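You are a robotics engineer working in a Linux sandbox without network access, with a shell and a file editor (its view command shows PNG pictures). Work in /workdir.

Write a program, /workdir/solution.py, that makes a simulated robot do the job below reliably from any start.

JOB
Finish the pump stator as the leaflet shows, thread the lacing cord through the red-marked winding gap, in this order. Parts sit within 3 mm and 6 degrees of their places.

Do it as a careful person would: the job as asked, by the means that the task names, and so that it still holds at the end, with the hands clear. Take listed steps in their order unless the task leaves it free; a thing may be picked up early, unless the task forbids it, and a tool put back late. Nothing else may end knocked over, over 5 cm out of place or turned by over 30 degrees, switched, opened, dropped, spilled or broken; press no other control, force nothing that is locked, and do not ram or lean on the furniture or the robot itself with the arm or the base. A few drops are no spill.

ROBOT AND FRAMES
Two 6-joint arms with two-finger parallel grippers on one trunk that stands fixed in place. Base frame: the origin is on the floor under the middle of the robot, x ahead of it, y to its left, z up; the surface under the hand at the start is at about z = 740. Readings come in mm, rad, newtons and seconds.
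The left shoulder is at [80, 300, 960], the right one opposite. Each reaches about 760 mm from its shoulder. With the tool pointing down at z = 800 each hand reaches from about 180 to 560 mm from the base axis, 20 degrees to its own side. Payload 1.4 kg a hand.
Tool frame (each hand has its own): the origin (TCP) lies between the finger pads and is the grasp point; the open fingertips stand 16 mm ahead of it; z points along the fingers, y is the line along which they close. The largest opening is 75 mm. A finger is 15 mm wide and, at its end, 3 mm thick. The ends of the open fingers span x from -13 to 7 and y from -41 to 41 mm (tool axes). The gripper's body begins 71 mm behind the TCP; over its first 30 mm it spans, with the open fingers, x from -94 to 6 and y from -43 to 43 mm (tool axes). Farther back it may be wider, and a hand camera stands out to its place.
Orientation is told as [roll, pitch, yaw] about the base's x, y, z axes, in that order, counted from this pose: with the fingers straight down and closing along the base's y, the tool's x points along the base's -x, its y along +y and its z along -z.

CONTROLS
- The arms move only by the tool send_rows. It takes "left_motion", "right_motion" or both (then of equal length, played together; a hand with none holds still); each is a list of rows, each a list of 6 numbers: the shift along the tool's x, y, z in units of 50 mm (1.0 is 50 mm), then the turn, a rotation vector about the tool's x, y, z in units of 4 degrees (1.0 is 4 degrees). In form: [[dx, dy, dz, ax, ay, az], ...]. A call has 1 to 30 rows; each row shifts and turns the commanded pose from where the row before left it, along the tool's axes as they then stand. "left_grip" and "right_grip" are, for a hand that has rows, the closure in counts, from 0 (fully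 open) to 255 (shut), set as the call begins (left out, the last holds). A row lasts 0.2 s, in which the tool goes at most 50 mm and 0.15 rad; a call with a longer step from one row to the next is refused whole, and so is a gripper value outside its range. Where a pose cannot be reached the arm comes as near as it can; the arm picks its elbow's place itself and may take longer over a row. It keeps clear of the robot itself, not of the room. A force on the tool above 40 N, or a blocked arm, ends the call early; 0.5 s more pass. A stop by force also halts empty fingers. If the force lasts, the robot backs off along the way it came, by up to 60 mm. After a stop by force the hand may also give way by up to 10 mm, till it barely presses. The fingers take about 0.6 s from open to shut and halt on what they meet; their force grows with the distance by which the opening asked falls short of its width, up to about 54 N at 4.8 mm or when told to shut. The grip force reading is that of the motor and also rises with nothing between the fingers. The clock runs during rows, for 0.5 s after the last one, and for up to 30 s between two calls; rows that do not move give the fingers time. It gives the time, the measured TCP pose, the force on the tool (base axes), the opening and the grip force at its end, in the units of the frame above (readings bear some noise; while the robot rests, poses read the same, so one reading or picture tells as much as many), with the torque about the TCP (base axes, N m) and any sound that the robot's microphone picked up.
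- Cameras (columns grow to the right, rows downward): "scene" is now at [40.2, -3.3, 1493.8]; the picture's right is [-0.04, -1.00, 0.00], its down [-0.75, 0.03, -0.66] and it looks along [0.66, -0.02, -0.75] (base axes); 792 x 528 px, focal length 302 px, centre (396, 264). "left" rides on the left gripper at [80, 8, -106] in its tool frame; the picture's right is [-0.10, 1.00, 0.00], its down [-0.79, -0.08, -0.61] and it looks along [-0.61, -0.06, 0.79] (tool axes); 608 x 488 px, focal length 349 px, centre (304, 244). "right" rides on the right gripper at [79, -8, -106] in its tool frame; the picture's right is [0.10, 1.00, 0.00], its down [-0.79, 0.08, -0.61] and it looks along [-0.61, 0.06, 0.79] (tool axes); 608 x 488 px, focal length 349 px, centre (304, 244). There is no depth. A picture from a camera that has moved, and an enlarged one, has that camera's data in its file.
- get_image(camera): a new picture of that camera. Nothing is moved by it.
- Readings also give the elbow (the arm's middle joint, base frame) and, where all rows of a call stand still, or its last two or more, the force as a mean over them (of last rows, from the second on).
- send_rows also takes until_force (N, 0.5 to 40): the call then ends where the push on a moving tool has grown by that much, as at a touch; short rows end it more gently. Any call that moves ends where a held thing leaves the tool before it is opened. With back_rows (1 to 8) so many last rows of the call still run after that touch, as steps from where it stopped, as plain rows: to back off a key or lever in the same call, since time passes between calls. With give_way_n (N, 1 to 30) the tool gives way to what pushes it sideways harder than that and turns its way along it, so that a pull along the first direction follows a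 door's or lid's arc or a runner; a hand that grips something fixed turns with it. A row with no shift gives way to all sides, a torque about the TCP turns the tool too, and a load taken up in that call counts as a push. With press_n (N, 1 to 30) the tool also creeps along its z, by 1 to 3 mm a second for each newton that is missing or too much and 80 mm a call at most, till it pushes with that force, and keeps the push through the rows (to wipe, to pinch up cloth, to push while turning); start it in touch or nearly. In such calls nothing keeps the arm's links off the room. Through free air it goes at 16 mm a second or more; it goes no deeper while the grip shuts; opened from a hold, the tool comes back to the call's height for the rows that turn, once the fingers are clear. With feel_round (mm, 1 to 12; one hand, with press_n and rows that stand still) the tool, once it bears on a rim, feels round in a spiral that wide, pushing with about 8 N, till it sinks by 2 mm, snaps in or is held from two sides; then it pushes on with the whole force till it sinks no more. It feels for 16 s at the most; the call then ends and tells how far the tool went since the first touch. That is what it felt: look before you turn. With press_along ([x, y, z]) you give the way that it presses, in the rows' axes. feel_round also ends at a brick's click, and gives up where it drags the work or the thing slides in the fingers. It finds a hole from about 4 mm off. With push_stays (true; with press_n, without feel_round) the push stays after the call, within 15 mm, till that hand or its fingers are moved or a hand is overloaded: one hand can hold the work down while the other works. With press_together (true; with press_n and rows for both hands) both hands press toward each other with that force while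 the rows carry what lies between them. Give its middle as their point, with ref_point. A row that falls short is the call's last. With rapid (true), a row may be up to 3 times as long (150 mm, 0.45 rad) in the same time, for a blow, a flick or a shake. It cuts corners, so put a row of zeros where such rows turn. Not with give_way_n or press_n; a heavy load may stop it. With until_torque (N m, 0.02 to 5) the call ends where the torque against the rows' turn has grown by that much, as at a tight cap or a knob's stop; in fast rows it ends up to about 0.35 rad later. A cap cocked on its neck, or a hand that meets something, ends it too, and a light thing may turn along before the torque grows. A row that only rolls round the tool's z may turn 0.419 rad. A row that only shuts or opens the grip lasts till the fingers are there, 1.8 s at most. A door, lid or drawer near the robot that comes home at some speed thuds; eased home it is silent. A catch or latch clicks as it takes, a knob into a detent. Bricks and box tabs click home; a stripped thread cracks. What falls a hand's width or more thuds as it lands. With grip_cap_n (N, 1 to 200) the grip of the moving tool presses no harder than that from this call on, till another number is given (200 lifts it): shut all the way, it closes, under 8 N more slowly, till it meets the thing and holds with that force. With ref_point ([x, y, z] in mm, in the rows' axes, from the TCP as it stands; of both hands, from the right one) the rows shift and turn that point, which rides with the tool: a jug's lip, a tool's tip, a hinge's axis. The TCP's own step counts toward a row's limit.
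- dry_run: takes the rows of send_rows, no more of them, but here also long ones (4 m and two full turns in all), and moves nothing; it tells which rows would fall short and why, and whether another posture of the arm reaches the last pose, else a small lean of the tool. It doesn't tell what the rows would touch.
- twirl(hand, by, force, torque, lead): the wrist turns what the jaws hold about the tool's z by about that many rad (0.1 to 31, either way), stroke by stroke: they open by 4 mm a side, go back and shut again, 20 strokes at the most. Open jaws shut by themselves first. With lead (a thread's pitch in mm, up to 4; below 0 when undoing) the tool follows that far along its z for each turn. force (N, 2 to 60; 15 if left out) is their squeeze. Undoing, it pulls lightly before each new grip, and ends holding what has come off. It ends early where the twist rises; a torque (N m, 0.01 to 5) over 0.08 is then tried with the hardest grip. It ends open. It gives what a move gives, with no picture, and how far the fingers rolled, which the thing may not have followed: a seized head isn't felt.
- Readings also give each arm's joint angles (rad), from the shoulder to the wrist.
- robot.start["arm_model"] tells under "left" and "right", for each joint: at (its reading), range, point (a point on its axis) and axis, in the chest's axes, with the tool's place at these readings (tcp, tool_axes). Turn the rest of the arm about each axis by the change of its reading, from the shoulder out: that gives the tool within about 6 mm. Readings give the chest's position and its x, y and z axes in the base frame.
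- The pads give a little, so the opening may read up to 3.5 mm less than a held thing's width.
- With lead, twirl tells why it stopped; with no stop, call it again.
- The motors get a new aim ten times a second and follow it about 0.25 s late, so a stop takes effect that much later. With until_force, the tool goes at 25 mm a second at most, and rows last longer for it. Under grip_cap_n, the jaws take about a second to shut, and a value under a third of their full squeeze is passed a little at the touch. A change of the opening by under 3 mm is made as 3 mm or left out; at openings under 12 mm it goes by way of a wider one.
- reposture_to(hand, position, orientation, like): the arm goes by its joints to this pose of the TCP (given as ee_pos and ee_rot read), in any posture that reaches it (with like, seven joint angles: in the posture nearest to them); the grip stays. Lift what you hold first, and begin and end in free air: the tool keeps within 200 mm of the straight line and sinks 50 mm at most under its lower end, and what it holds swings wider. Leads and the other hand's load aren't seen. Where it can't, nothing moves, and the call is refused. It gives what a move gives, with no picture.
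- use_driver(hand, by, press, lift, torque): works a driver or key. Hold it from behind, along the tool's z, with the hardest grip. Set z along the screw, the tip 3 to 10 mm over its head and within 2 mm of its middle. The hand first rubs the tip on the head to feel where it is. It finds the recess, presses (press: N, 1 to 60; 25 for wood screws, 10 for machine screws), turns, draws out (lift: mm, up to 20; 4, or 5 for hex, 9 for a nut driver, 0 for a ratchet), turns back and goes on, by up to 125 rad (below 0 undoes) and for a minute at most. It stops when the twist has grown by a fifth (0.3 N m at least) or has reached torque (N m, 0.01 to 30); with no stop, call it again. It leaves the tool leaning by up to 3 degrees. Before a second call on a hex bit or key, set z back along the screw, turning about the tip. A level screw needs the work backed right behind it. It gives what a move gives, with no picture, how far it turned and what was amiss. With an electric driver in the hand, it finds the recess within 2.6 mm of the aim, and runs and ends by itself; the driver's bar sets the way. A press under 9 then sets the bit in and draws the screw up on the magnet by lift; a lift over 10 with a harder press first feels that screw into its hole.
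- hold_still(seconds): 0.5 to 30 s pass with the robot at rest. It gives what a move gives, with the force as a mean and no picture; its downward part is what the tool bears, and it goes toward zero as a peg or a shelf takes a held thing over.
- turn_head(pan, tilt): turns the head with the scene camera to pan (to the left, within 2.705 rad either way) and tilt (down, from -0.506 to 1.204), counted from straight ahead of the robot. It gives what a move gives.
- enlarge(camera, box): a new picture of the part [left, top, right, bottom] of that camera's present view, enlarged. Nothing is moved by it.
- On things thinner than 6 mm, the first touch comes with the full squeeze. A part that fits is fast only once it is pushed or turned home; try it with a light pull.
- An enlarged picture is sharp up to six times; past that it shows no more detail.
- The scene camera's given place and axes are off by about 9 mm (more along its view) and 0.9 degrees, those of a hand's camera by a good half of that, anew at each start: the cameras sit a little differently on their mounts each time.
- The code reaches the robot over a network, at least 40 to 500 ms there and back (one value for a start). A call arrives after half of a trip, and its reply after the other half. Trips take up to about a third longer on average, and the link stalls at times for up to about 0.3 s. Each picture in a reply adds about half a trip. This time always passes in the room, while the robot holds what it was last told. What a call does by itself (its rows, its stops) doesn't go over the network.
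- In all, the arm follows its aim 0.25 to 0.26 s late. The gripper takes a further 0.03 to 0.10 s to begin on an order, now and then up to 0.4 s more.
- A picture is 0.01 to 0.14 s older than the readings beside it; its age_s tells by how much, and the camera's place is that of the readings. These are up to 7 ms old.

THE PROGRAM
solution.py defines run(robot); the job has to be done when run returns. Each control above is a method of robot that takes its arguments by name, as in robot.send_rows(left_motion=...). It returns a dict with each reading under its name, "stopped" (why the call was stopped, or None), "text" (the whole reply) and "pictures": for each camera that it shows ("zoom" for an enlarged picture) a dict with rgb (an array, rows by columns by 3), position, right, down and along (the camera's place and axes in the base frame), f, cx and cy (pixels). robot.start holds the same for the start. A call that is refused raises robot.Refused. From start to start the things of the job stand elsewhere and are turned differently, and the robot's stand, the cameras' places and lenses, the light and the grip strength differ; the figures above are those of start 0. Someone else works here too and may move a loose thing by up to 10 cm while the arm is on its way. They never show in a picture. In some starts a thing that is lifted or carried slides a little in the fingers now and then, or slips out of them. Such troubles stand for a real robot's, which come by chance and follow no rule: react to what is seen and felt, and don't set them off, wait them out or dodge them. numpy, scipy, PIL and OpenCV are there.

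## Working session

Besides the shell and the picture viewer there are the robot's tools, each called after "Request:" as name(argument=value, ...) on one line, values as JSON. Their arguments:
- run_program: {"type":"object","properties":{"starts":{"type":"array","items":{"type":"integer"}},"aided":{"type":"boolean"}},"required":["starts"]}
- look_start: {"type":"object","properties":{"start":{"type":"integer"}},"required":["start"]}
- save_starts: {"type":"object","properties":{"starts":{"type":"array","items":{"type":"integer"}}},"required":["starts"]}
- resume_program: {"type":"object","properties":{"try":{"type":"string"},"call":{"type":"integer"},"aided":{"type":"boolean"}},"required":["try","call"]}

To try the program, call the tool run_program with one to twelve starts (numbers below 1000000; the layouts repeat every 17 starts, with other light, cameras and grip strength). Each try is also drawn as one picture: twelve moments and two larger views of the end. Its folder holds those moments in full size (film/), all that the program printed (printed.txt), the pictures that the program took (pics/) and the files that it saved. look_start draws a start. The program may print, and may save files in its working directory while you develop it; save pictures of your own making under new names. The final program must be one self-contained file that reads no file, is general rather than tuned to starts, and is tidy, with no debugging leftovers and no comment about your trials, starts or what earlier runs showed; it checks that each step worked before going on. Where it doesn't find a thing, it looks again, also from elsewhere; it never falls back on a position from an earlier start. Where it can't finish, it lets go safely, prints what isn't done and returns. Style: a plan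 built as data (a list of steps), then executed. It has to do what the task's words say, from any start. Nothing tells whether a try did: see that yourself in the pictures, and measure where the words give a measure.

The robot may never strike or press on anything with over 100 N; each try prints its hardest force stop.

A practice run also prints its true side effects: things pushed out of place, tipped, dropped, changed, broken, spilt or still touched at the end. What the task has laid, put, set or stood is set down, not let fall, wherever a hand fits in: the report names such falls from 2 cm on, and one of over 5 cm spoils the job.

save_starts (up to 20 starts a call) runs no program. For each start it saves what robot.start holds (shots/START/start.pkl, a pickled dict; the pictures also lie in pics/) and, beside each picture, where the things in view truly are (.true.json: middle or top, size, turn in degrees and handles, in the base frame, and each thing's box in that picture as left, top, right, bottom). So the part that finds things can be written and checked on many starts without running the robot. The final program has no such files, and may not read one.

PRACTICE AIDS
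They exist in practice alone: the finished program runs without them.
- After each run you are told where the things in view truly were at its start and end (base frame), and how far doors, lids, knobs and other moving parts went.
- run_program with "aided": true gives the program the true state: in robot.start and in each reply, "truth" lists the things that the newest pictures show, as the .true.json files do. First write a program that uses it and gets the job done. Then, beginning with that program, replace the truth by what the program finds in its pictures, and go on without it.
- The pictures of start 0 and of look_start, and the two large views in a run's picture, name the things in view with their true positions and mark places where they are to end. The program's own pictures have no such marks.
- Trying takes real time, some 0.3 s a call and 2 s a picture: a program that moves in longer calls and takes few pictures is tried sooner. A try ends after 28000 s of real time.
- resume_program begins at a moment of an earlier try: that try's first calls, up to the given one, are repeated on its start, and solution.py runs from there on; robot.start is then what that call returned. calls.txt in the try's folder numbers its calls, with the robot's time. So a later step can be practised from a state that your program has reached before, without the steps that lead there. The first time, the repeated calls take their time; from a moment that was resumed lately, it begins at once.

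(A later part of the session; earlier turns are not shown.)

Request:
run_program(starts=[445,446,447,448,449,450,451,452,453,454,455,456])

```text
start 445: the program ran to its end; ended at 1814 s after 938 calls; force stops 0; side effects: none; picture: runs/074_start445/film.png
truly, at the start (base frame, mm): slot wedge middle [546.0, 315.0, 779.0], turned -90.0 degrees; slot wedge middle [546.0, 279.0, 779.0], turned -90.0 degrees; slot wedge middle [546.0, 243.0, 779.0], turned -90.0 degrees; slot wedge middle [546.0, 207.0, 779.0], turned -90.0 degrees; slot wedge middle [546.0, 171.0, 779.0], turned -90.0 degrees; slot wedge middle [546.0, 135.0, 779.0], turned -90.0 degrees; phase separator middle [525.0, -250.0, 766.0], turned -90.0 degrees; phase separator middle [525.0, -298.0, 766.0], turned -90.0 degrees; phase separator middle [525.0, -346.0, 766.0], turned -90.0 degrees; red lead sleeve middle [525.0, -432.0, 782.0], turned -90.0 degrees; yellow lead sleeve middle [525.0, -469.0, 782.0], turned -90.0 degrees; blue lead sleeve middle [525.0, -395.0, 782.0], turned -90.0 degrees; lacing cord middle [503.0, -104.0, 772.0]; red-marked winding gap top [554.0, -46.0, 843.0], turned -45.0 degrees; yellow patch lead middle [500.0, 499.0, 743.0]; blue patch lead middle [600.0, 499.0, 743.0]
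truly, at the end (base frame, mm): slot wedge middle [639.0, -14.0, 813.0], turned -99.0 degrees; slot wedge middle [632.0, 19.0, 813.0], turned -56.0 degrees; slot wedge middle [620.0, -42.0, 813.0], turned -147.0 degrees; slot wedge middle [639.0, 3.0, 813.0], turned -80.0 degrees; slot wedge middle [632.0, -30.0, 813.0], turned -124.0 degrees; slot wedge middle [620.0, 32.0, 813.0], turned -33.0 degrees; phase separator middle [651.0, 18.0, 868.0], turned -68.0 degrees; phase separator middle [618.0, -60.0, 868.0], turned -159.0 degrees; phase separator middle [649.0, -28.0, 868.0], turned -113.0 degrees; red lead sleeve middle [621.0, 55.0, 896.0], turned -51.0 degrees; blue lead sleeve middle [570.0, 56.0, 896.0], turned -54.0 degrees; lacing cord middle [518.0, -12.0, 823.0]; red-marked winding gap top [554.0, -46.0, 843.0], turned -45.0 degrees; yellow patch lead middle [500.0, 499.0, 743.0]; yellow plug middle [474.0, 610.0, 746.0], turned 0.0 degrees; yellow plug middle [526.0, 610.0, 746.0], turned 0.0 degrees
The stator is finished and the cord is threaded.

start 446: the program ran to its end; ended at 1524 s after 836 calls; force stops 0; side effects: none; picture: runs/074_start446/film.png
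truly, at the start (base frame, mm): slot wedge middle [496.0, 365.0, 779.0], turned -90.0 degrees; slot wedge middle [496.0, 329.0, 779.0], turned -90.0 degrees; slot wedge middle [496.0, 293.0, 779.0], turned -90.0 degrees; slot wedge middle [496.0, 257.0, 779.0], turned -90.0 degrees; slot wedge middle [496.0, 221.0, 779.0], turned -90.0 degrees; slot wedge middle [496.0, 185.0, 779.0], turned -90.0 degrees; phase separator middle [475.0, -200.0, 766.0], turned -90.0 degrees; phase separator middle [475.0, -248.0, 766.0], turned -90.0 degrees; phase separator middle [475.0, -296.0, 766.0], turned -90.0 degrees; red lead sleeve middle [475.0, -382.0, 782.0], turned -90.0 degrees; yellow lead sleeve middle [475.0, -419.0, 782.0], turned -90.0 degrees; blue lead sleeve middle [475.0, -345.0, 782.0], turned -90.0 degrees; lacing cord middle [453.0, -54.0, 772.0]; red-marked winding gap top [504.0, 4.0, 843.0], turned -45.0 degrees; lacing bodkin middle [479.0, -106.0, 755.0], turned -87.0 degrees; yellow patch lead middle [450.0, 549.0, 743.0]
truly, at the end (base frame, mm): slot wedge middle [589.0, 36.0, 813.0], turned -102.0 degrees; slot wedge middle [589.0, 53.0, 813.0], turned -79.0 degrees; slot wedge middle [570.0, 8.0, 813.0], turned -148.0 degrees; slot wedge middle [582.0, 70.0, 813.0], turned -56.0 degrees; slot wedge middle [582.0, 20.0, 813.0], turned -124.0 degrees; slot wedge middle [570.0, 82.0, 813.0], turned -33.0 degrees; phase separator middle [599.0, 67.0, 868.0], turned -68.0 degrees; phase separator middle [600.0, 23.0, 868.0], turned -112.0 degrees; phase separator middle [568.0, -9.0, 868.0], turned -157.0 degrees; red lead sleeve middle [571.0, 106.0, 896.0], turned -69.0 degrees; blue lead sleeve middle [520.0, 106.0, 896.0], turned 18.0 degrees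; lacing cord middle [474.0, 26.0, 823.0]; red-marked winding gap top [504.0, 4.0, 843.0], turned -45.0 degrees; yellow patch lead middle [450.0, 549.0, 743.0]; yellow plug middle [424.0, 660.0, 746.0], turned 0.0 degrees; yellow plug middle [476.0, 660.0, 746.0], turned 0.0 degrees
The stator is finished and the cord is threaded.

start 447: the program ran to its end; ended at 1234 s after 783 calls; force stops 0; side effects: none; picture: runs/074_start447/film.png
truly, at the start (base frame, mm): slot wedge middle [496.0, 365.0, 779.0], turned -90.0 degrees; slot wedge middle [496.0, 329.0, 779.0], turned -90.0 degrees; slot wedge middle [496.0, 293.0, 779.0], turned -90.0 degrees; slot wedge middle [496.0, 257.0, 779.0], turned -90.0 degrees; slot wedge middle [496.0, 221.0, 779.0], turned -90.0 degrees; slot wedge middle [496.0, 185.0, 779.0], turned -90.0 degrees; phase separator middle [475.0, -200.0, 766.0], turned -90.0 degrees; phase separator middle [475.0, -248.0, 766.0], turned -90.0 degrees; phase separator middle [475.0, -296.0, 766.0], turned -90.0 degrees; red lead sleeve middle [475.0, -382.0, 782.0], turned -90.0 degrees; yellow lead sleeve middle [475.0, -419.0, 782.0], turned -90.0 degrees; blue lead sleeve middle [475.0, -345.0, 782.0], turned -90.0 degrees; lacing cord middle [453.0, -55.0, 772.0]; red-marked winding gap top [504.0, 4.0, 843.0], turned -45.0 degrees; lacing bodkin middle [480.0, -117.0, 755.0], turned -86.0 degrees; yellow patch lead middle [450.0, 549.0, 743.0]
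truly, at the end (base frame, mm): slot wedge middle [582.0, 20.0, 813.0], turned -123.0 degrees; slot wedge middle [582.0, 70.0, 813.0], turned -56.0 degrees; slot wedge middle [570.0, 8.0, 813.0], turned -144.0 degrees; slot wedge middle [589.0, 53.0, 813.0], turned -78.0 degrees; slot wedge middle [589.0, 36.0, 813.0], turned -101.0 degrees; slot wedge middle [570.0, 82.0, 813.0], turned -34.0 degrees; phase separator middle [599.0, 68.0, 867.0], turned -67.0 degrees; phase separator middle [600.0, 23.0, 868.0], turned -113.0 degrees; phase separator middle [567.0, -10.0, 868.0], turned -157.0 degrees; red lead sleeve middle [570.0, 106.0, 896.0], turned -69.0 degrees; blue lead sleeve middle [519.0, 106.0, 896.0], turned -46.0 degrees; lacing cord middle [470.0, 25.0, 823.0]; red-marked winding gap top [504.0, 4.0, 843.0], turned -45.0 degrees; yellow patch lead middle [450.0, 549.0, 743.0]; yellow plug middle [424.0, 660.0, 746.0], turned 0.0 degrees; yellow plug middle [476.0, 660.0, 746.0], turned 0.0 degrees
The stator is finished and the cord is threaded.

start 448: the program ran to its end; ended at 1673 s after 864 calls; force stops 0; side effects: none; picture: runs/074_start448/film.png
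truly, at the start (base frame, mm): slot wedge middle [496.0, 415.0, 779.0], turned -90.0 degrees; slot wedge middle [496.0, 379.0, 779.0], turned -90.0 degrees; slot wedge middle [496.0, 343.0, 779.0], turned -90.0 degrees; slot wedge middle [496.0, 307.0, 779.0], turned -90.0 degrees; slot wedge middle [496.0, 271.0, 779.0], turned -90.0 degrees; slot wedge middle [496.0, 235.0, 779.0], turned -90.0 degrees; phase separator middle [475.0, -150.0, 766.0], turned -90.0 degrees; phase separator middle [475.0, -198.0, 766.0], turned -90.0 degrees; phase separator middle [475.0, -246.0, 766.0], turned -90.0 degrees; red lead sleeve middle [475.0, -332.0, 782.0], turned -90.0 degrees; yellow lead sleeve middle [475.0, -369.0, 782.0], turned -90.0 degrees; blue lead sleeve middle [475.0, -295.0, 782.0], turned -90.0 degrees; lacing cord middle [451.0, -5.0, 772.0]; red-marked winding gap top [504.0, 54.0, 843.0], turned -45.0 degrees; yellow patch lead middle [450.0, 599.0, 743.0]; yellow plug middle [424.0, 710.0, 746.0], turned 0.0 degrees
truly, at the end (base frame, mm): slot wedge middle [582.0, 119.0, 813.0], turned -57.0 degrees; slot wedge middle [582.0, 70.0, 813.0], turned -124.0 degrees; slot wedge middle [570.0, 132.0, 813.0], turned -33.0 degrees; slot wedge middle [589.0, 104.0, 813.0], turned -77.0 degrees; slot wedge middle [589.0, 86.0, 813.0], turned -101.0 degrees; phase separator middle [600.0, 117.0, 868.0], turned -68.0 degrees; phase separator middle [599.0, 70.0, 868.0], turned -113.0 degrees; phase separator middle [569.0, 41.0, 868.0], turned -156.0 degrees; red lead sleeve middle [571.0, 156.0, 896.0], turned -81.0 degrees; yellow lead sleeve middle [545.0, 160.0, 896.0], turned -58.0 degrees; blue lead sleeve middle [520.0, 155.0, 896.0], turned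 -63.0 degrees; lacing cord middle [474.0, 75.0, 823.0]; red-marked winding gap top [504.0, 54.0, 843.0], turned -45.0 degrees; yellow patch lead middle [450.0, 599.0, 743.0]; yellow plug middle [424.0, 710.0, 746.0], turned 0.0 degrees; blue patch lead middle [550.0, 599.0, 743.0]
The stator is finished and the cord is threaded.

start 449: the program ran to its end; ended at 1334 s after 804 calls; force stops 0; side effects: none; picture: runs/074_start449/film.png
truly, at the start (base frame, mm): slot wedge middle [446.0, 465.0, 779.0], turned -90.0 degrees; slot wedge middle [446.0, 429.0, 779.0], turned -90.0 degrees; slot wedge middle [446.0, 393.0, 779.0], turned -90.0 degrees; slot wedge middle [446.0, 357.0, 779.0], turned -90.0 degrees; slot wedge middle [446.0, 321.0, 779.0], turned -90.0 degrees; slot wedge middle [446.0, 285.0, 779.0], turned -90.0 degrees; phase separator middle [425.0, -100.0, 766.0], turned -90.0 degrees; phase separator middle [425.0, -148.0, 766.0], turned -90.0 degrees; phase separator middle [425.0, -196.0, 766.0], turned -90.0 degrees; red lead sleeve middle [425.0, -282.0, 782.0], turned -90.0 degrees; yellow lead sleeve middle [425.0, -319.0, 782.0], turned -90.0 degrees; blue lead sleeve middle [425.0, -245.0, 782.0], turned -90.0 degrees; lacing cord middle [400.0, 45.0, 773.0]; red-marked winding gap top [454.0, 104.0, 843.0], turned -45.0 degrees; lacing bodkin middle [419.0, -19.0, 755.0], turned -89.0 degrees; pump stator leaflet middle [764.0, 241.0, 873.0], turned -82.0 degrees
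truly, at the end (base frame, mm): slot wedge middle [532.0, 170.0, 813.0], turned -58.0 degrees; slot wedge middle [519.0, 182.0, 813.0], turned -34.0 degrees; slot wedge middle [539.0, 154.0, 813.0], turned -79.0 degrees; slot wedge middle [539.0, 136.0, 813.0], turned -101.0 degrees; slot wedge middle [532.0, 120.0, 813.0], turned -124.0 degrees; slot wedge middle [519.0, 108.0, 813.0], turned -146.0 degrees; phase separator middle [549.0, 169.0, 868.0], turned -67.0 degrees; phase separator middle [550.0, 122.0, 868.0], turned -113.0 degrees; phase separator middle [518.0, 90.0, 868.0], turned -157.0 degrees; red lead sleeve middle [521.0, 206.0, 896.0], turned 11.0 degrees; yellow lead sleeve middle [494.0, 210.0, 896.0], turned -81.0 degrees; blue lead sleeve middle [469.0, 205.0, 896.0], turned -16.0 degrees; lacing cord middle [421.0, 126.0, 822.0]; red-marked winding gap top [454.0, 104.0, 843.0], turned -45.0 degrees; yellow patch lead middle [400.0, 649.0, 743.0]; lacing bodkin middle [390.0, 213.0, 741.0], turned -121.0 degrees
The stator is finished and the cord is threaded.

start 450: the program ran to its end; ended at 1802 s after 889 calls; force stops 0; side effects: none; picture: runs/074_start450/film.png
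truly, at the start (base frame, mm): slot wedge middle [546.0, 315.0, 779.0], turned -90.0 degrees; slot wedge middle [546.0, 279.0, 779.0], turned -90.0 degrees; slot wedge middle [546.0, 243.0, 779.0], turned -90.0 degrees; slot wedge middle [546.0, 207.0, 779.0], turned -90.0 degrees; slot wedge middle [546.0, 171.0, 779.0], turned -90.0 degrees; slot wedge middle [546.0, 135.0, 779.0], turned -90.0 degrees; phase separator middle [525.0, -250.0, 766.0], turned -90.0 degrees; phase separator middle [525.0, -298.0, 766.0], turned -90.0 degrees; phase separator middle [525.0, -346.0, 766.0], turned -90.0 degrees; red lead sleeve middle [525.0, -432.0, 782.0], turned -90.0 degrees; yellow lead sleeve middle [525.0, -469.0, 782.0], turned -90.0 degrees; blue lead sleeve middle [525.0, -395.0, 782.0], turned -90.0 degrees; lacing cord middle [501.0, -105.0, 772.0]; red-marked winding gap top [554.0, -46.0, 843.0], turned -45.0 degrees; yellow patch lead middle [500.0, 499.0, 743.0]; blue patch lead middle [600.0, 499.0, 743.0]
truly, at the end (base frame, mm): slot wedge middle [639.0, -13.0, 813.0], turned -101.0 degrees; slot wedge middle [639.0, 4.0, 813.0], turned -79.0 degrees; slot wedge middle [632.0, -29.0, 813.0], turned -124.0 degrees; slot wedge middle [620.0, -42.0, 813.0], turned -145.0 degrees; slot wedge middle [633.0, 20.0, 813.0], turned -56.0 degrees; slot wedge middle [620.0, 32.0, 813.0], turned -35.0 degrees; phase separator middle [651.0, 18.0, 868.0], turned -67.0 degrees; phase separator middle [618.0, -60.0, 868.0], turned -159.0 degrees; phase separator middle [650.0, -27.0, 868.0], turned -112.0 degrees; red lead sleeve middle [620.0, 56.0, 896.0], turned -26.0 degrees; blue lead sleeve middle [570.0, 56.0, 896.0], turned -53.0 degrees; lacing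 cord middle [523.0, -14.0, 824.0]; red-marked winding gap top [554.0, -46.0, 843.0], turned -45.0 degrees; yellow patch lead middle [500.0, 499.0, 743.0]; yellow plug middle [474.0, 610.0, 746.0], turned 0.0 degrees; yellow plug middle [526.0, 610.0, 746.0], turned 0.0 degrees
The stator is finished and the cord is threaded.

start 451: the program ran to its end; ended at 1505 s after 855 calls; force stops 0; side effects: none; picture: runs/074_start451/film.png
truly, at the start (base frame, mm): slot wedge middle [496.0, 365.0, 779.0], turned -90.0 degrees; slot wedge middle [496.0, 329.0, 779.0], turned -90.0 degrees; slot wedge middle [496.0, 293.0, 779.0], turned -90.0 degrees; slot wedge middle [496.0, 257.0, 779.0], turned -90.0 degrees; slot wedge middle [496.0, 221.0, 779.0], turned -90.0 degrees; slot wedge middle [496.0, 185.0, 779.0], turned -90.0 degrees; phase separator middle [475.0, -200.0, 766.0], turned -90.0 degrees; phase separator middle [475.0, -248.0, 766.0], turned -90.0 degrees; phase separator middle [475.0, -296.0, 766.0], turned -90.0 degrees; red lead sleeve middle [475.0, -382.0, 782.0], turned -90.0 degrees; yellow lead sleeve middle [475.0, -419.0, 782.0], turned -90.0 degrees; blue lead sleeve middle [475.0, -345.0, 782.0], turned -90.0 degrees; lacing cord middle [452.0, -54.0, 772.0]; red-marked winding gap top [504.0, 4.0, 843.0], turned -45.0 degrees; lacing bodkin middle [474.0, -108.0, 755.0], turned -86.0 degrees; yellow patch lead middle [450.0, 549.0, 743.0]
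truly, at the end (base frame, mm): slot wedge middle [589.0, 53.0, 813.0], turned -78.0 degrees; slot wedge middle [582.0, 70.0, 813.0], turned -57.0 degrees; slot wedge middle [570.0, 8.0, 813.0], turned -143.0 degrees; slot wedge middle [589.0, 36.0, 813.0], turned -103.0 degrees; slot wedge middle [582.0, 20.0, 813.0], turned -121.0 degrees; slot wedge middle [570.0, 82.0, 813.0], turned -34.0 degrees; phase separator middle [600.0, 67.0, 868.0], turned -68.0 degrees; phase separator middle [601.0, 22.0, 868.0], turned -112.0 degrees; phase separator middle [568.0, -10.0, 868.0], turned -156.0 degrees; red lead sleeve middle [571.0, 105.0, 896.0], turned -70.0 degrees; yellow lead sleeve middle [546.0, 111.0, 896.0], turned -29.0 degrees; blue lead sleeve middle [520.0, 106.0, 896.0], turned -55.0 degrees; lacing cord middle [472.0, 27.0, 823.0]; red-marked winding gap top [504.0, 4.0, 843.0], turned -45.0 degrees; yellow patch lead middle [450.0, 549.0, 743.0]; yellow plug middle [424.0, 660.0, 746.0], turned 0.0 degrees
The stator is finished and the cord is threaded.

start 452: the program ran to its end; ended at 1439 s after 832 calls; force stops 0; side effects: none; picture: runs/074_start452/film.png
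truly, at the start (base frame, mm): slot wedge middle [496.0, 265.0, 779.0], turned -90.0 degrees; slot wedge middle [496.0, 229.0, 779.0], turned -90.0 degrees; slot wedge middle [496.0, 193.0, 779.0], turned -90.0 degrees; slot wedge middle [496.0, 157.0, 779.0], turned -90.0 degrees; slot wedge middle [496.0, 121.0, 779.0], turned -90.0 degrees; slot wedge middle [496.0, 85.0, 779.0], turned -90.0 degrees; phase separator middle [475.0, -300.0, 766.0], turned -90.0 degrees; phase separator middle [475.0, -348.0, 766.0], turned -90.0 degrees; phase separator middle [475.0, -396.0, 766.0], turned -90.0 degrees; red lead sleeve middle [475.0, -482.0, 782.0], turned -90.0 degrees; yellow lead sleeve middle [475.0, -519.0, 782.0], turned -90.0 degrees; blue lead sleeve middle [475.0, -445.0, 782.0], turned -90.0 degrees; lacing cord middle [451.0, -154.0, 772.0]; red-marked winding gap top [504.0, -96.0, 843.0], turned -45.0 degrees; lacing bodkin middle [475.0, -207.0, 755.0], turned -91.0 degrees; yellow patch lead middle [450.0, 449.0, 743.0]
truly, at the end (base frame, mm): slot wedge middle [570.0, -92.0, 813.0], turned -147.0 degrees; slot wedge middle [582.0, -80.0, 813.0], turned -124.0 degrees; slot wedge middle [589.0, -64.0, 813.0], turned -100.0 degrees; slot wedge middle [589.0, -46.0, 813.0], turned -82.0 degrees; slot wedge middle [582.0, -30.0, 813.0], turned -54.0 degrees; slot wedge middle [569.0, -18.0, 813.0], turned -34.0 degrees; phase separator middle [600.0, -34.0, 867.0], turned -69.0 degrees; phase separator middle [600.0, -78.0, 867.0], turned -112.0 degrees; phase separator middle [568.0, -111.0, 868.0], turned -158.0 degrees; red lead sleeve middle [570.0, 6.0, 896.0], turned -54.0 degrees; yellow lead sleeve middle [545.0, 11.0, 896.0], turned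 -30.0 degrees; blue lead sleeve middle [519.0, 6.0, 896.0], turned -82.0 degrees; lacing cord middle [473.0, -68.0, 823.0]; red-marked winding gap top [504.0, -96.0, 843.0], turned -45.0 degrees; yellow patch lead middle [450.0, 449.0, 743.0]; yellow plug middle [424.0, 560.0, 746.0], turned 0.0 degrees
The stator is finished and the cord is threaded.

start 453: the program ran to its end; ended at 1266 s after 711 calls; force stops 0; side effects: none; picture: runs/074_start453/film.png
truly, at the start (base frame, mm): slot wedge middle [546.0, 265.0, 779.0], turned -90.0 degrees; slot wedge middle [546.0, 229.0, 779.0], turned -90.0 degrees; slot wedge middle [546.0, 193.0, 779.0], turned -90.0 degrees; slot wedge middle [546.0, 157.0, 779.0], turned -90.0 degrees; slot wedge middle [546.0, 121.0, 779.0], turned -90.0 degrees; slot wedge middle [546.0, 85.0, 779.0], turned -90.0 degrees; phase separator middle [525.0, -300.0, 766.0], turned -90.0 degrees; phase separator middle [525.0, -348.0, 766.0], turned -90.0 degrees; phase separator middle [525.0, -396.0, 766.0], turned -90.0 degrees; red lead sleeve middle [525.0, -482.0, 782.0], turned -90.0 degrees; yellow lead sleeve middle [525.0, -519.0, 782.0], turned -90.0 degrees; blue lead sleeve middle [525.0, -445.0, 782.0], turned -90.0 degrees; lacing cord middle [502.0, -154.0, 772.0]; red-marked winding gap top [554.0, -96.0, 843.0], turned -45.0 degrees; yellow patch lead middle [500.0, 449.0, 743.0]; blue patch lead middle [600.0, 449.0, 743.0]
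truly, at the end (base frame, mm): slot wedge middle [546.0, 265.0, 779.0], turned -90.0 degrees; slot wedge middle [632.0, -80.0, 813.0], turned -124.0 degrees; slot wedge middle [632.0, -30.0, 813.0], turned -56.0 degrees; slot wedge middle [620.0, -18.0, 813.0], turned -35.0 degrees; phase separator middle [525.0, -300.0, 766.0], turned -90.0 degrees; phase separator middle [525.0, -348.0, 766.0], turned -90.0 degrees; phase separator middle [525.0, -396.0, 766.0], turned -90.0 degrees; red lead sleeve middle [525.0, -482.0, 782.0], turned -90.0 degrees; yellow lead sleeve middle [525.0, -519.0, 782.0], turned -90.0 degrees; blue lead sleeve middle [525.0, -445.0, 782.0], turned -90.0 degrees; lacing cord middle [502.0, -154.0, 772.0]; red-marked winding gap top [554.0, -96.0, 843.0], turned -45.0 degrees; yellow plug middle [474.0, 560.0, 746.0], turned 0.0 degrees; yellow patch lead middle [500.0, 449.0, 743.0]; yellow plug middle [526.0, 560.0, 746.0], turned 0.0 degrees; blue plug middle [574.0, 560.0, 746.0], turned 0.0 degrees
Stopped because the slot wedge is not where it should be. Not done: slot wedge at -56.25 degrees; phase separator at 22.5 degrees; phase separator at -22.5 degrees; phase separator at -67.5 degrees; red sleeve on its lead; yellow sleeve on its lead; blue sleeve on its lead; finding the bodkin; bodkin in the marked gap; drawing the bodkin out of the gap; drawing the cord through; laying the bodkin down; clearing the hands.

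start 454: the program ran to its end; ended at 1664 s after 1000 calls; force stops 0; side effects: none; picture: runs/074_start454/film.png
truly, at the start (base frame, mm): slot wedge middle [496.0, 415.0, 779.0], turned -90.0 degrees; slot wedge middle [496.0, 379.0, 779.0], turned -90.0 degrees; slot wedge middle [496.0, 343.0, 779.0], turned -90.0 degrees; slot wedge middle [496.0, 307.0, 779.0], turned -90.0 degrees; slot wedge middle [496.0, 271.0, 779.0], turned -90.0 degrees; slot wedge middle [496.0, 235.0, 779.0], turned -90.0 degrees; phase separator middle [475.0, -150.0, 766.0], turned -90.0 degrees; phase separator middle [475.0, -198.0, 766.0], turned -90.0 degrees; phase separator middle [475.0, -246.0, 766.0], turned -90.0 degrees; red lead sleeve middle [475.0, -332.0, 782.0], turned -90.0 degrees; yellow lead sleeve middle [475.0, -369.0, 782.0], turned -90.0 degrees; blue lead sleeve middle [475.0, -295.0, 782.0], turned -90.0 degrees; lacing cord middle [452.0, -4.0, 772.0]; red-marked winding gap top [504.0, 54.0, 843.0], turned -45.0 degrees; yellow patch lead middle [450.0, 599.0, 743.0]; yellow plug middle [424.0, 710.0, 746.0], turned 0.0 degrees
truly, at the end (base frame, mm): slot wedge middle [589.0, 104.0, 813.0], turned -78.0 degrees; slot wedge middle [570.0, 132.0, 813.0], turned -34.0 degrees; slot wedge middle [582.0, 120.0, 813.0], turned -55.0 degrees; slot wedge middle [582.0, 71.0, 813.0], turned -123.0 degrees; slot wedge middle [589.0, 86.0, 813.0], turned -102.0 degrees; phase separator middle [600.0, 119.0, 868.0], turned -67.0 degrees; phase separator middle [600.0, 72.0, 868.0], turned -112.0 degrees; phase separator middle [567.0, 40.0, 868.0], turned -158.0 degrees; red lead sleeve middle [571.0, 157.0, 896.0], turned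 -75.0 degrees; yellow lead sleeve middle [545.0, 160.0, 896.0], turned 37.0 degrees; blue lead sleeve middle [519.0, 155.0, 896.0], turned -64.0 degrees; lacing cord middle [473.0, 76.0, 823.0]; red-marked winding gap top [504.0, 54.0, 843.0], turned -45.0 degrees; yellow patch lead middle [450.0, 599.0, 743.0]; yellow plug middle [424.0, 710.0, 746.0], turned 0.0 degrees; blue patch lead middle [550.0, 599.0, 743.0]
The stator is finished and the cord is threaded.

start 455: the program ran to its end; ended at 1642 s after 785 calls; force stops 0; side effects: none; picture: runs/074_start455/film.png
truly, at the start (base frame, mm): slot wedge middle [496.0, 365.0, 779.0], turned -90.0 degrees; slot wedge middle [496.0, 329.0, 779.0], turned -90.0 degrees; slot wedge middle [496.0, 293.0, 779.0], turned -90.0 degrees; slot wedge middle [496.0, 257.0, 779.0], turned -90.0 degrees; slot wedge middle [496.0, 221.0, 779.0], turned -90.0 degrees; slot wedge middle [496.0, 185.0, 779.0], turned -90.0 degrees; phase separator middle [475.0, -200.0, 766.0], turned -90.0 degrees; phase separator middle [475.0, -248.0, 766.0], turned -90.0 degrees; phase separator middle [475.0, -296.0, 766.0], turned -90.0 degrees; red lead sleeve middle [475.0, -382.0, 782.0], turned -90.0 degrees; yellow lead sleeve middle [475.0, -419.0, 782.0], turned -90.0 degrees; blue lead sleeve middle [475.0, -345.0, 782.0], turned -90.0 degrees; lacing cord middle [451.0, -54.0, 772.0]; red-marked winding gap top [504.0, 4.0, 843.0], turned -45.0 degrees; lacing bodkin middle [474.0, -102.0, 755.0], turned -95.0 degrees; yellow patch lead middle [450.0, 549.0, 743.0]
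truly, at the end (base frame, mm): slot wedge middle [589.0, 36.0, 813.0], turned -101.0 degrees; slot wedge middle [582.0, 70.0, 813.0], turned -60.0 degrees; slot wedge middle [570.0, 8.0, 813.0], turned -146.0 degrees; slot wedge middle [582.0, 20.0, 813.0], turned -124.0 degrees; slot wedge middle [589.0, 54.0, 813.0], turned -78.0 degrees; slot wedge middle [570.0, 82.0, 813.0], turned -33.0 degrees; phase separator middle [601.0, 68.0, 868.0], turned -68.0 degrees; phase separator middle [600.0, 23.0, 867.0], turned -114.0 degrees; phase separator middle [568.0, -9.0, 867.0], turned -157.0 degrees; red lead sleeve middle [570.0, 107.0, 896.0], turned -21.0 degrees; yellow lead sleeve middle [545.0, 111.0, 896.0], turned 39.0 degrees; blue lead sleeve middle [519.0, 106.0, 896.0], turned 34.0 degrees; lacing cord middle [470.0, 36.0, 823.0]; red-marked winding gap top [504.0, 4.0, 843.0], turned -45.0 degrees; yellow patch lead middle [450.0, 549.0, 743.0]; yellow plug middle [424.0, 660.0, 746.0], turned 0.0 degrees
The stator is finished and the cord is threaded.

start 456: the program ran to its end; ended at 1710 s after 866 calls; force stops 0; side effects: none; picture: runs/074_start456/film.png
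truly, at the start (base frame, mm): slot wedge middle [546.0, 315.0, 779.0], turned -90.0 degrees; slot wedge middle [546.0, 279.0, 779.0], turned -90.0 degrees; slot wedge middle [546.0, 243.0, 779.0], turned -90.0 degrees; slot wedge middle [546.0, 207.0, 779.0], turned -90.0 degrees; slot wedge middle [546.0, 171.0, 779.0], turned -90.0 degrees; slot wedge middle [546.0, 135.0, 779.0], turned -90.0 degrees; phase separator middle [525.0, -250.0, 766.0], turned -90.0 degrees; phase separator middle [525.0, -298.0, 766.0], turned -90.0 degrees; phase separator middle [525.0, -346.0, 766.0], turned -90.0 degrees; yellow lead sleeve middle [525.0, -469.0, 782.0], turned -90.0 degrees; lacing cord middle [503.0, -103.0, 772.0]; red-marked winding gap top [554.0, -46.0, 843.0], turned -45.0 degrees; lacing bodkin middle [533.0, -153.0, 755.0], turned -92.0 degrees; yellow patch lead middle [500.0, 499.0, 743.0]; blue patch lead middle [600.0, 499.0, 743.0]; blue plug middle [626.0, 610.0, 746.0], turned 0.0 degrees
truly, at the end (base frame, mm): slot wedge middle [620.0, -42.0, 813.0], turned -146.0 degrees; slot wedge middle [632.0, -30.0, 813.0], turned -124.0 degrees; slot wedge middle [639.0, -13.0, 813.0], turned -101.0 degrees; slot wedge middle [632.0, 20.0, 813.0], turned -57.0 degrees; slot wedge middle [639.0, 4.0, 813.0], turned -78.0 degrees; slot wedge middle [620.0, 32.0, 813.0], turned -33.0 degrees; phase separator middle [651.0, 17.0, 868.0], turned -68.0 degrees; phase separator middle [618.0, -59.0, 868.0], turned -159.0 degrees; phase separator middle [650.0, -27.0, 868.0], turned -113.0 degrees; red lead sleeve middle [620.0, 55.0, 896.0], turned -31.0 degrees; blue lead sleeve middle [570.0, 55.0, 896.0], turned 18.0 degrees; lacing cord middle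 [522.0, -17.0, 823.0]; red-marked winding gap top [554.0, -46.0, 843.0], turned -45.0 degrees; yellow patch lead middle [500.0, 499.0, 743.0]; yellow plug middle [474.0, 610.0, 746.0], turned 0.0 degrees; yellow plug middle [526.0, 610.0, 746.0], turned 0.0 degrees
The stator is finished and the cord is threaded.
```

```bash
cd /workdir/dev; cmp /workdir/solution.py bak/final_074.py && echo same; ls ../runs/074_start453; ls ../runs/074_start453/pics | wc -l; cat pics.py; cat drive.py; cut -c1-110 ../runs/074_start453/calls.txt | sed -n 1,50p
```

```text
same
calls.txt
film
film.png
pics
printed.txt
solution.py
718
"""pics.py RUN first last [step] [cols]: a sheet of a run's own pictures"""
import sys,glob,cv2,numpy as np
from sheet import sheet
run,a,b=sys.argv[1],int(sys.argv[2]),int(sys.argv[3]); step=int(sys.argv[4]) if len(sys.argv)>4 else 1; cols=int(sys.argv[5]) if len(sys.argv)>5 else 6
fs=[f for f in sorted(glob.glob(f'/workdir/runs/{run}/pics/*.png')) if a<=int(f.split('/')[-1].split('_')[0])<=b][::step]
w=1920//cols
ims=[cv2.resize(cv2.imread(f)[::-1,::-1,::-1],(w,w*4//5),interpolation=cv2.INTER_AREA) for f in fs]
sheet(ims,'/tmp/s.png',cols,[f.split('/')[-1][:3] for f in fs]); print(len(fs))
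"""development driver: runs job.plan with logging, checkpoints, step choice and resuming (see drive.json)"""
import devlog,traceback,os,json,builtins,resource
builtins.traceback=traceback
from job import *
def run(robot):
    start=os.getcwd().split('start')[-1].split('_')[0]
    conf=json.load(open('/workdir/dev/drive.json')); conf={**conf.get('all',{}),**conf.get(start,{})}
    robot=devlog.Spy(robot); devlog.STATE['limit']=conf.get('limit',7000); devlog.STATE['held']=conf.get('held'); devlog.STATE['light']=conf.get('light')
    try:
        if 'resume' in conf:
            job=devlog.restore(robot,*conf['resume'],Job)
        else:
            job=Job(robot); job.steps=plan(job); job.index=0
        if 'before' in conf: exec(conf['before'])
        while job.index<len(job.steps):
            step=job.steps[job.index]
            if job.index not in conf.get('skip',[]) and job.index<conf.get('stop',99):
                log('=====',job.index,step.name,'cpu',round(__import__('time').process_time()),'MB',resource.getrusage(resource.RUSAGE_SELF).ru_maxrss//1024)
                checkpoint(job,f'step {job.index}')
                if str(job.index) in conf.get('at',{}): exec(conf['at'][str(job.index)],{**globals(),'job':job,'step':step})
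                trouble=job.attempt(step)
                if trouble:
                    log('GAVE UP',step.name,trouble); print('gave up',step.name,trouble)
                    job.give_up(trouble)
                    if job.index<5 or job.index>16 or conf.get('halt'): break
            job.index+=1
        if 'after' in conf: exec(conf['after'])
        log('end',view=job.photo(None,np.array([-40,0,-20.]),260)); log_truth('ALL')
    except Exception:
        log(traceback.format_exc()); print('exception')
1 0.2 s enlarge
2 3.2 s send_rows
3 3.4 s enlarge
4 6.0 s send_rows
5 6.2 s get_image
6 6.4 s enlarge
7 13.6 s send_rows
8 13.7 s enlarge
9 21.9 s send_rows
10 22.1 s enlarge
11 31.1 s send_rows
12 32.8 s send_rows
13 32.9 s enlarge
14 41.6 s send_rows
15 43.5 s send_rows
16 43.6 s enlarge
17 50.8 s send_rows
18 55.4 s send_rows
19 55.5 s enlarge
20 62.5 s send_rows
21 62.7 s enlarge
22 71.4 s send_rows
23 72.3 s send_rows
24 72.4 s enlarge
25 81.2 s send_rows
26 83.9 s send_rows
27 84.0 s enlarge
28 86.7 s send_rows
29 90.8 s send_rows
30 91.0 s enlarge
31 91.7 s enlarge
32 92.4 s enlarge
33 101.0 s send_rows
34 102.7 s send_rows
35 102.8 s enlarge
36 106.8 s send_rows
37 106.9 s enlarge
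38 108.8 s send_rows
39 109.0 s enlarge
40 110.9 s send_rows
41 112.3 s send_rows
42 113.8 s send_rows
43 115.6 s send_rows
44 118.2 s send_rows
45 118.4 s enlarge
46 123.7 s send_rows
47 129.2 s send_rows
48 129.3 s enlarge
49 130.6 s enlarge
50 131.7 s enlarge
```

View /workdir/runs/074_start453/film.png

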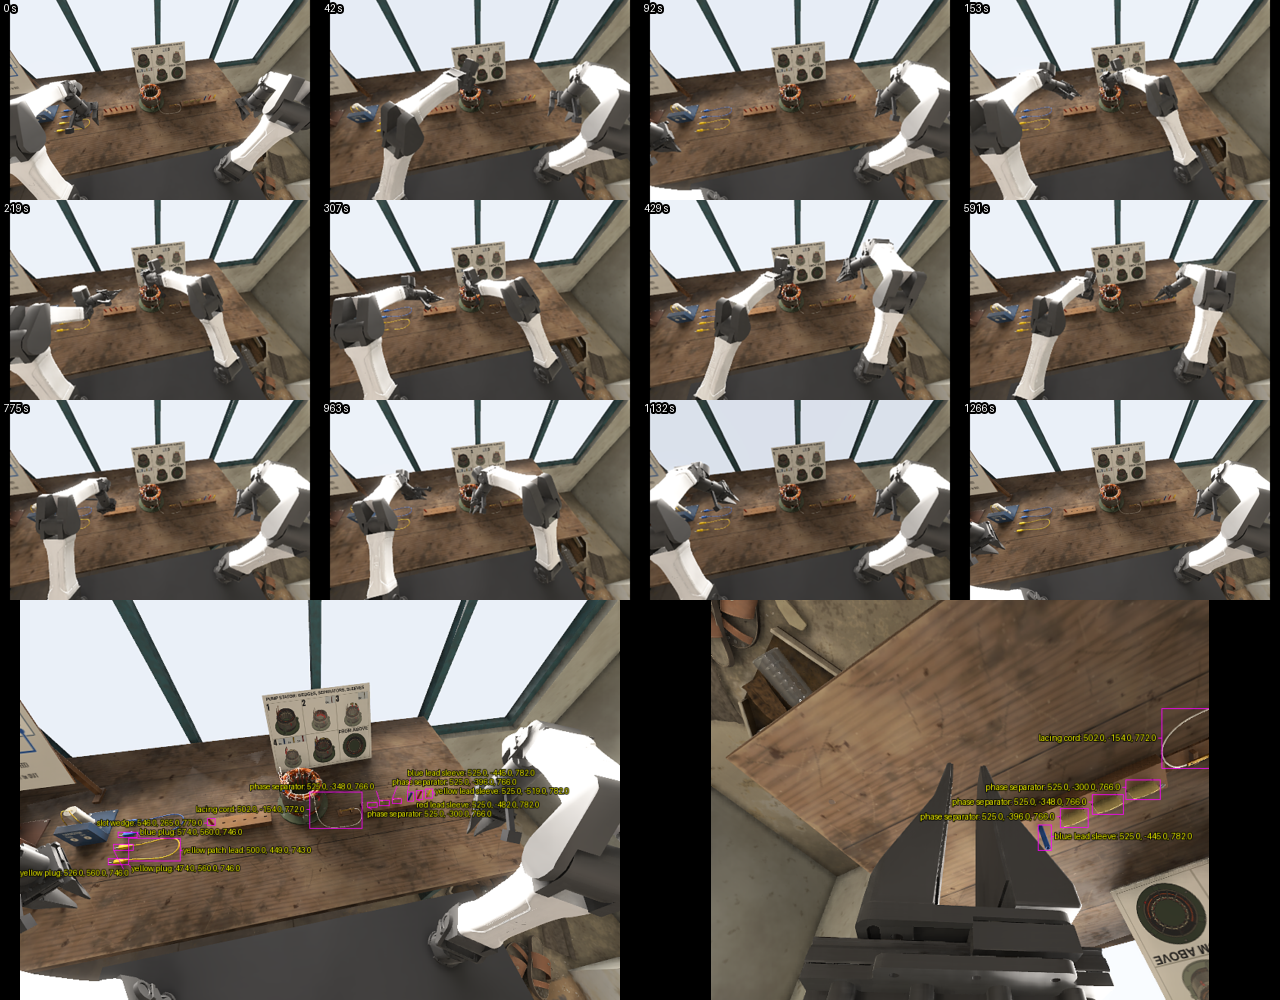

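```bash
cd /workdir/dev; ls ../runs/074_start453/pics | sed -n 1,50p | tr '\n' ' '; awk '$2>400 && $2<520' ../runs/074_start453/calls.txt | grep -c . ; awk '$2>380 && $2<470' ../runs/074_start453/calls.txt | tr '\n' ';' | sed 's/send_rows/R/g; s/enlarge/E/g; s/ s / /g'; echo; cat ../runs/074_start453/pics/$(ls ../runs/074_start453/pics | grep json | sed -n 16p) | head -c 700; sed -n 1,80p devlog.py
```

```text
000_left.json 000_left.png 000_right.json 000_right.png 000_scene.json 000_scene.png 001_zoom.json 001_zoom.png 003_zoom.json 003_zoom.png 006_scene.json 006_scene.png 007_zoom.json 007_zoom.png 010_zoom.json 010_zoom.png 013_zoom.json 013_zoom.png 017_zoom.json 017_zoom.png 021_zoom.json 021_zoom.png 025_zoom.json 025_zoom.png 028_zoom.json 028_zoom.png 032_zoom.json 032_zoom.png 036_zoom.json 036_zoom.png 040_zoom.json 040_zoom.png 041_zoom.json 041_zoom.png 043_zoom.json 043_zoom.png 047_zoom.json 047_zoom.png 050_zoom.json 050_zoom.png 052_zoom.json 052_zoom.png 059_zoom.json 059_zoom.png 063_zoom.json 063_zoom.png 064_zoom.json 064_zoom.png 066_zoom.json 066_zoom.png 81
214 380.5 E;215 382.8 R;216 385.4 R;217 385.6 E;218 385.9 E;219 392.1 R;220 392.2 E;221 397.3 R;222 397.4 E;223 401.2 R;224 401.4 E;225 406.0 R;226 406.2 E;227 409.6 R;228 409.7 E;229 413.4 R;230 413.5 E;231 415.4 R;232 415.5 E;233 417.4 R;234 418.9 R;235 420.7 R;236 423.3 R;237 423.6 E;238 428.8 R;239 434.7 R;240 434.8 E;241 436.2 E;242 437.1 E;243 439.2 R;244 440.5 R;245 441.7 R;246 443.0 R;247 444.2 R;248 444.4 E;249 445.0 E;250 446.9 R;251 448.1 R;252 448.3 E;253 449.1 E;254 451.2 R;255 451.3 E;256 452.1 E;257 454.2 R;258 454.3 E;259 455.0 E;260 457.1 R;261 457.3 E;262 458.0 E;263 460.1 R;264 460.3 E;265 461.0 E;266 463.6 R;267 463.8 E;268 464.5 E;269 466.6 R;270 467.9 R;271 469.1 R;
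{"position": [35.4, -15.3, 1489.2], "right": [-0.1858, -0.9826, 0.0], "down": [-0.7755, 0.1466, -0.6141], "along": [0.6035, -0.1141, -0.7892], "f": 1846.2, "cx": 1021.4, "cy": 70.2, "age_s": 0.029}"""development logging: log() prints to log.txt and keeps overlays"""
import builtins,time,os,pickle,cv2,numpy as np
import vision
np.set_printoptions(precision=2,suppress=True,linewidth=200)
T0=time.time(); N=[0]; STATE={'calls':0}
def fmt(a):
    if isinstance(a,(float,np.floating)): return f'{a:.2f}'
    if isinstance(a,np.ndarray) and a.shape==(6,) and STATE.get('deg',True): return str(np.r_[a[:3],np.degrees(a[3:])])
    return str(a).replace('np.float64','').replace('np.float32','').replace('array','')
def overlay(view,items):
    im=view.rgb.copy()
    for shape,T in items:
        e=vision.seen_edges(shape,T,view)
        if len(e)==0: continue
        e=vision.moved(T,e); px,n,_=vision.image_edges(view,e); off,st=vision.seek_edges(view,e,2.5)
        for p,o,s in zip(px,off,st):
            cv2.circle(im,(int(round(p[0])),int(round(p[1]))),1,(0,255,0) if s>0.2 and abs(o)<1.2 else (255,0,255),-1)
    return im[::-1,::-1] if view.size[0]<700 else im
def log(*a,view=None,items=(),seat=None,part=None):
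    tag=''
    if part is not None and not STATE.get('offline'):
        seat=STATE['seat']=seat or STATE['seat']
        S=np.r_[LAY[SOF[int(os.getcwd().split('start')[-1].split('_')[0])%17]],840]-5
        ts=STATE.get('truth',[]); ts=ts if isinstance(ts,list) else ts['things']
        cs=[np.array(t['centre'])-S for t in ts if t['name'].split()[-1]==part.NAME.split()[-1]]
        c=min(cs,key=lambda c:np.linalg.norm(c-part.centre),default=None)
        o=seat.T[:3,3]*(1,1,0); o=o/np.linalg.norm(o); R=np.array([o,np.cross((0,0,1),o),(0,0,1)])
        a=(*a,'lift',seat.offset(part.T)[0]-seat.STROKE,'err',R@(part.centre-c) if c is not None and np.linalg.norm(part.centre-c)<14 else None)
    if view is not None and not STATE.get('offline'):
        os.makedirs('ov',exist_ok=True); N[0]+=1; tag=f'[ov{N[0]}]'
        cv2.imwrite(f'ov/{N[0]:03d}.jpg',overlay(view,items)[:,:,::-1])
        if not STATE.get('light'): pickle.dump(dict(png=cv2.imencode('.png',view.rgb)[1],f=view.f,centre=view.centre,T=view.T,items=[(type(s).__name__,T) for s,T in items]),open(f'ov/{N[0]:03d}.pkl','wb'))
    line=f"{time.time()-T0:5.0f} c{STATE.get('calls',0)} t{STATE.get('time',0):.0f} "+' '.join(fmt(x) for x in a)+' '+tag
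    if STATE.get('offline'): print(line)
    else:
        with open('log.txt','a') as f: f.write(line+'\n')
builtins.log=log
class Spy:
    """counts calls, keeps the truth"""
    def __init__(s,robot):
        s.r=robot; s.start=robot.start; s.Refused=robot.Refused; s.truth=robot.start.get('truth')
        log('wall clock',time.time())
    def __getattr__(s,name):
        def call(**k):
            if time.time()-T0>STATE.get('limit',1e9) or os.path.exists('STOP') or os.path.exists('/workdir/dev/STOP'): raise RuntimeError('time limit')
            r=getattr(s.r,name)(**k); STATE['calls']=STATE.get('calls',0)+1
            if 'time' in r: STATE['time']=r['time']
            if r.get('truth'): s.truth=STATE['truth']=r['truth']
            if r.get('stopped'): log('STOPPED',r['stopped'])
            snd=[l for l in r.get('text','').split('\n') if 'sound' in l or 'heard' in l or 'short' in l]
            if snd: log('TEXT',snd)
            return r
        return call
import copy
def checkpoint(b,tag=''):
    """save the program's state beside the number of calls made"""
    if STATE.get('offline'): return
    holders=[b]+b.arms; robot=b.robot
    for h in holders: h.robot=None
    try:
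        os.makedirs('cp',exist_ok=True); pickle.dump(b,open(f"cp/{STATE['calls']}.pkl",'wb'))
    finally:
        for h in holders: h.robot=robot
    log('CHECKPOINT',STATE['calls'],tag)
builtins.checkpoint=checkpoint
def restore(robot,run,call,cls=None):
    b=pickle.load(open(f'/workdir/runs/{run}/cp/{call}.pkl','rb')); STATE['calls']=call
    if cls: b.__class__=cls
    for h in [b]+b.arms: h.robot=robot
    for a in b.arms:
        if not hasattr(a,'adrift'): a.adrift=False
        if not hasattr(a,'untrimmed'): a.untrimmed=None
        if not hasattr(a,'expected'): a.expected=a.in_hand
    if isinstance(b.racks,list):
        import shapes; r=b.racks; b.racks={shapes.Sleeve:r[:3],shapes.Separator:r[3:6]+r[12:],shapes.Wedge:r[6:12]}
    for p in b.parts: p.__dict__={**type(p)(p.T).__dict__,**p.__dict__}
    for st in getattr(b,'steps',[]):
        for a in st.arguments:
            if type(a).__name__=='Gap': a.__dict__.update(type(a)().__dict__)
    return b
```

```bash
cd /workdir/dev; ./py spot.py 074_start448:570,58,840:w:2 074_start454:570,58,840:w:3 074_start445:595,61,896:s:2 074_start446:545,111,896:s:2 074_start447:545,111,896:s:2 074_start450:595,61,896:s:2 074_start456:595,61,896:s:2 && cp /tmp/s.png /tmp/s1.png; ./py - <<'E'
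import cv2,numpy as np
ims=[cv2.imread(f'/workdir/runs/074_start453/pics/{n}_zoom.png') for n in ('040','041','043')]
cv2.imwrite('/tmp/s.png',cv2.resize(np.hstack(ims),None,fx=0.75,fy=0.75,interpolation=cv2.INTER_AREA))
E
grep -n -A28 "def survey" eyes.py | grep -n log
```

```text
9:206-                log(kind.NAME, [(round(m, 2), fit.T[:3, 3].round()) for m, fit in sorted(sightings[kind], key=lambda s: -s[0])][:8])
```

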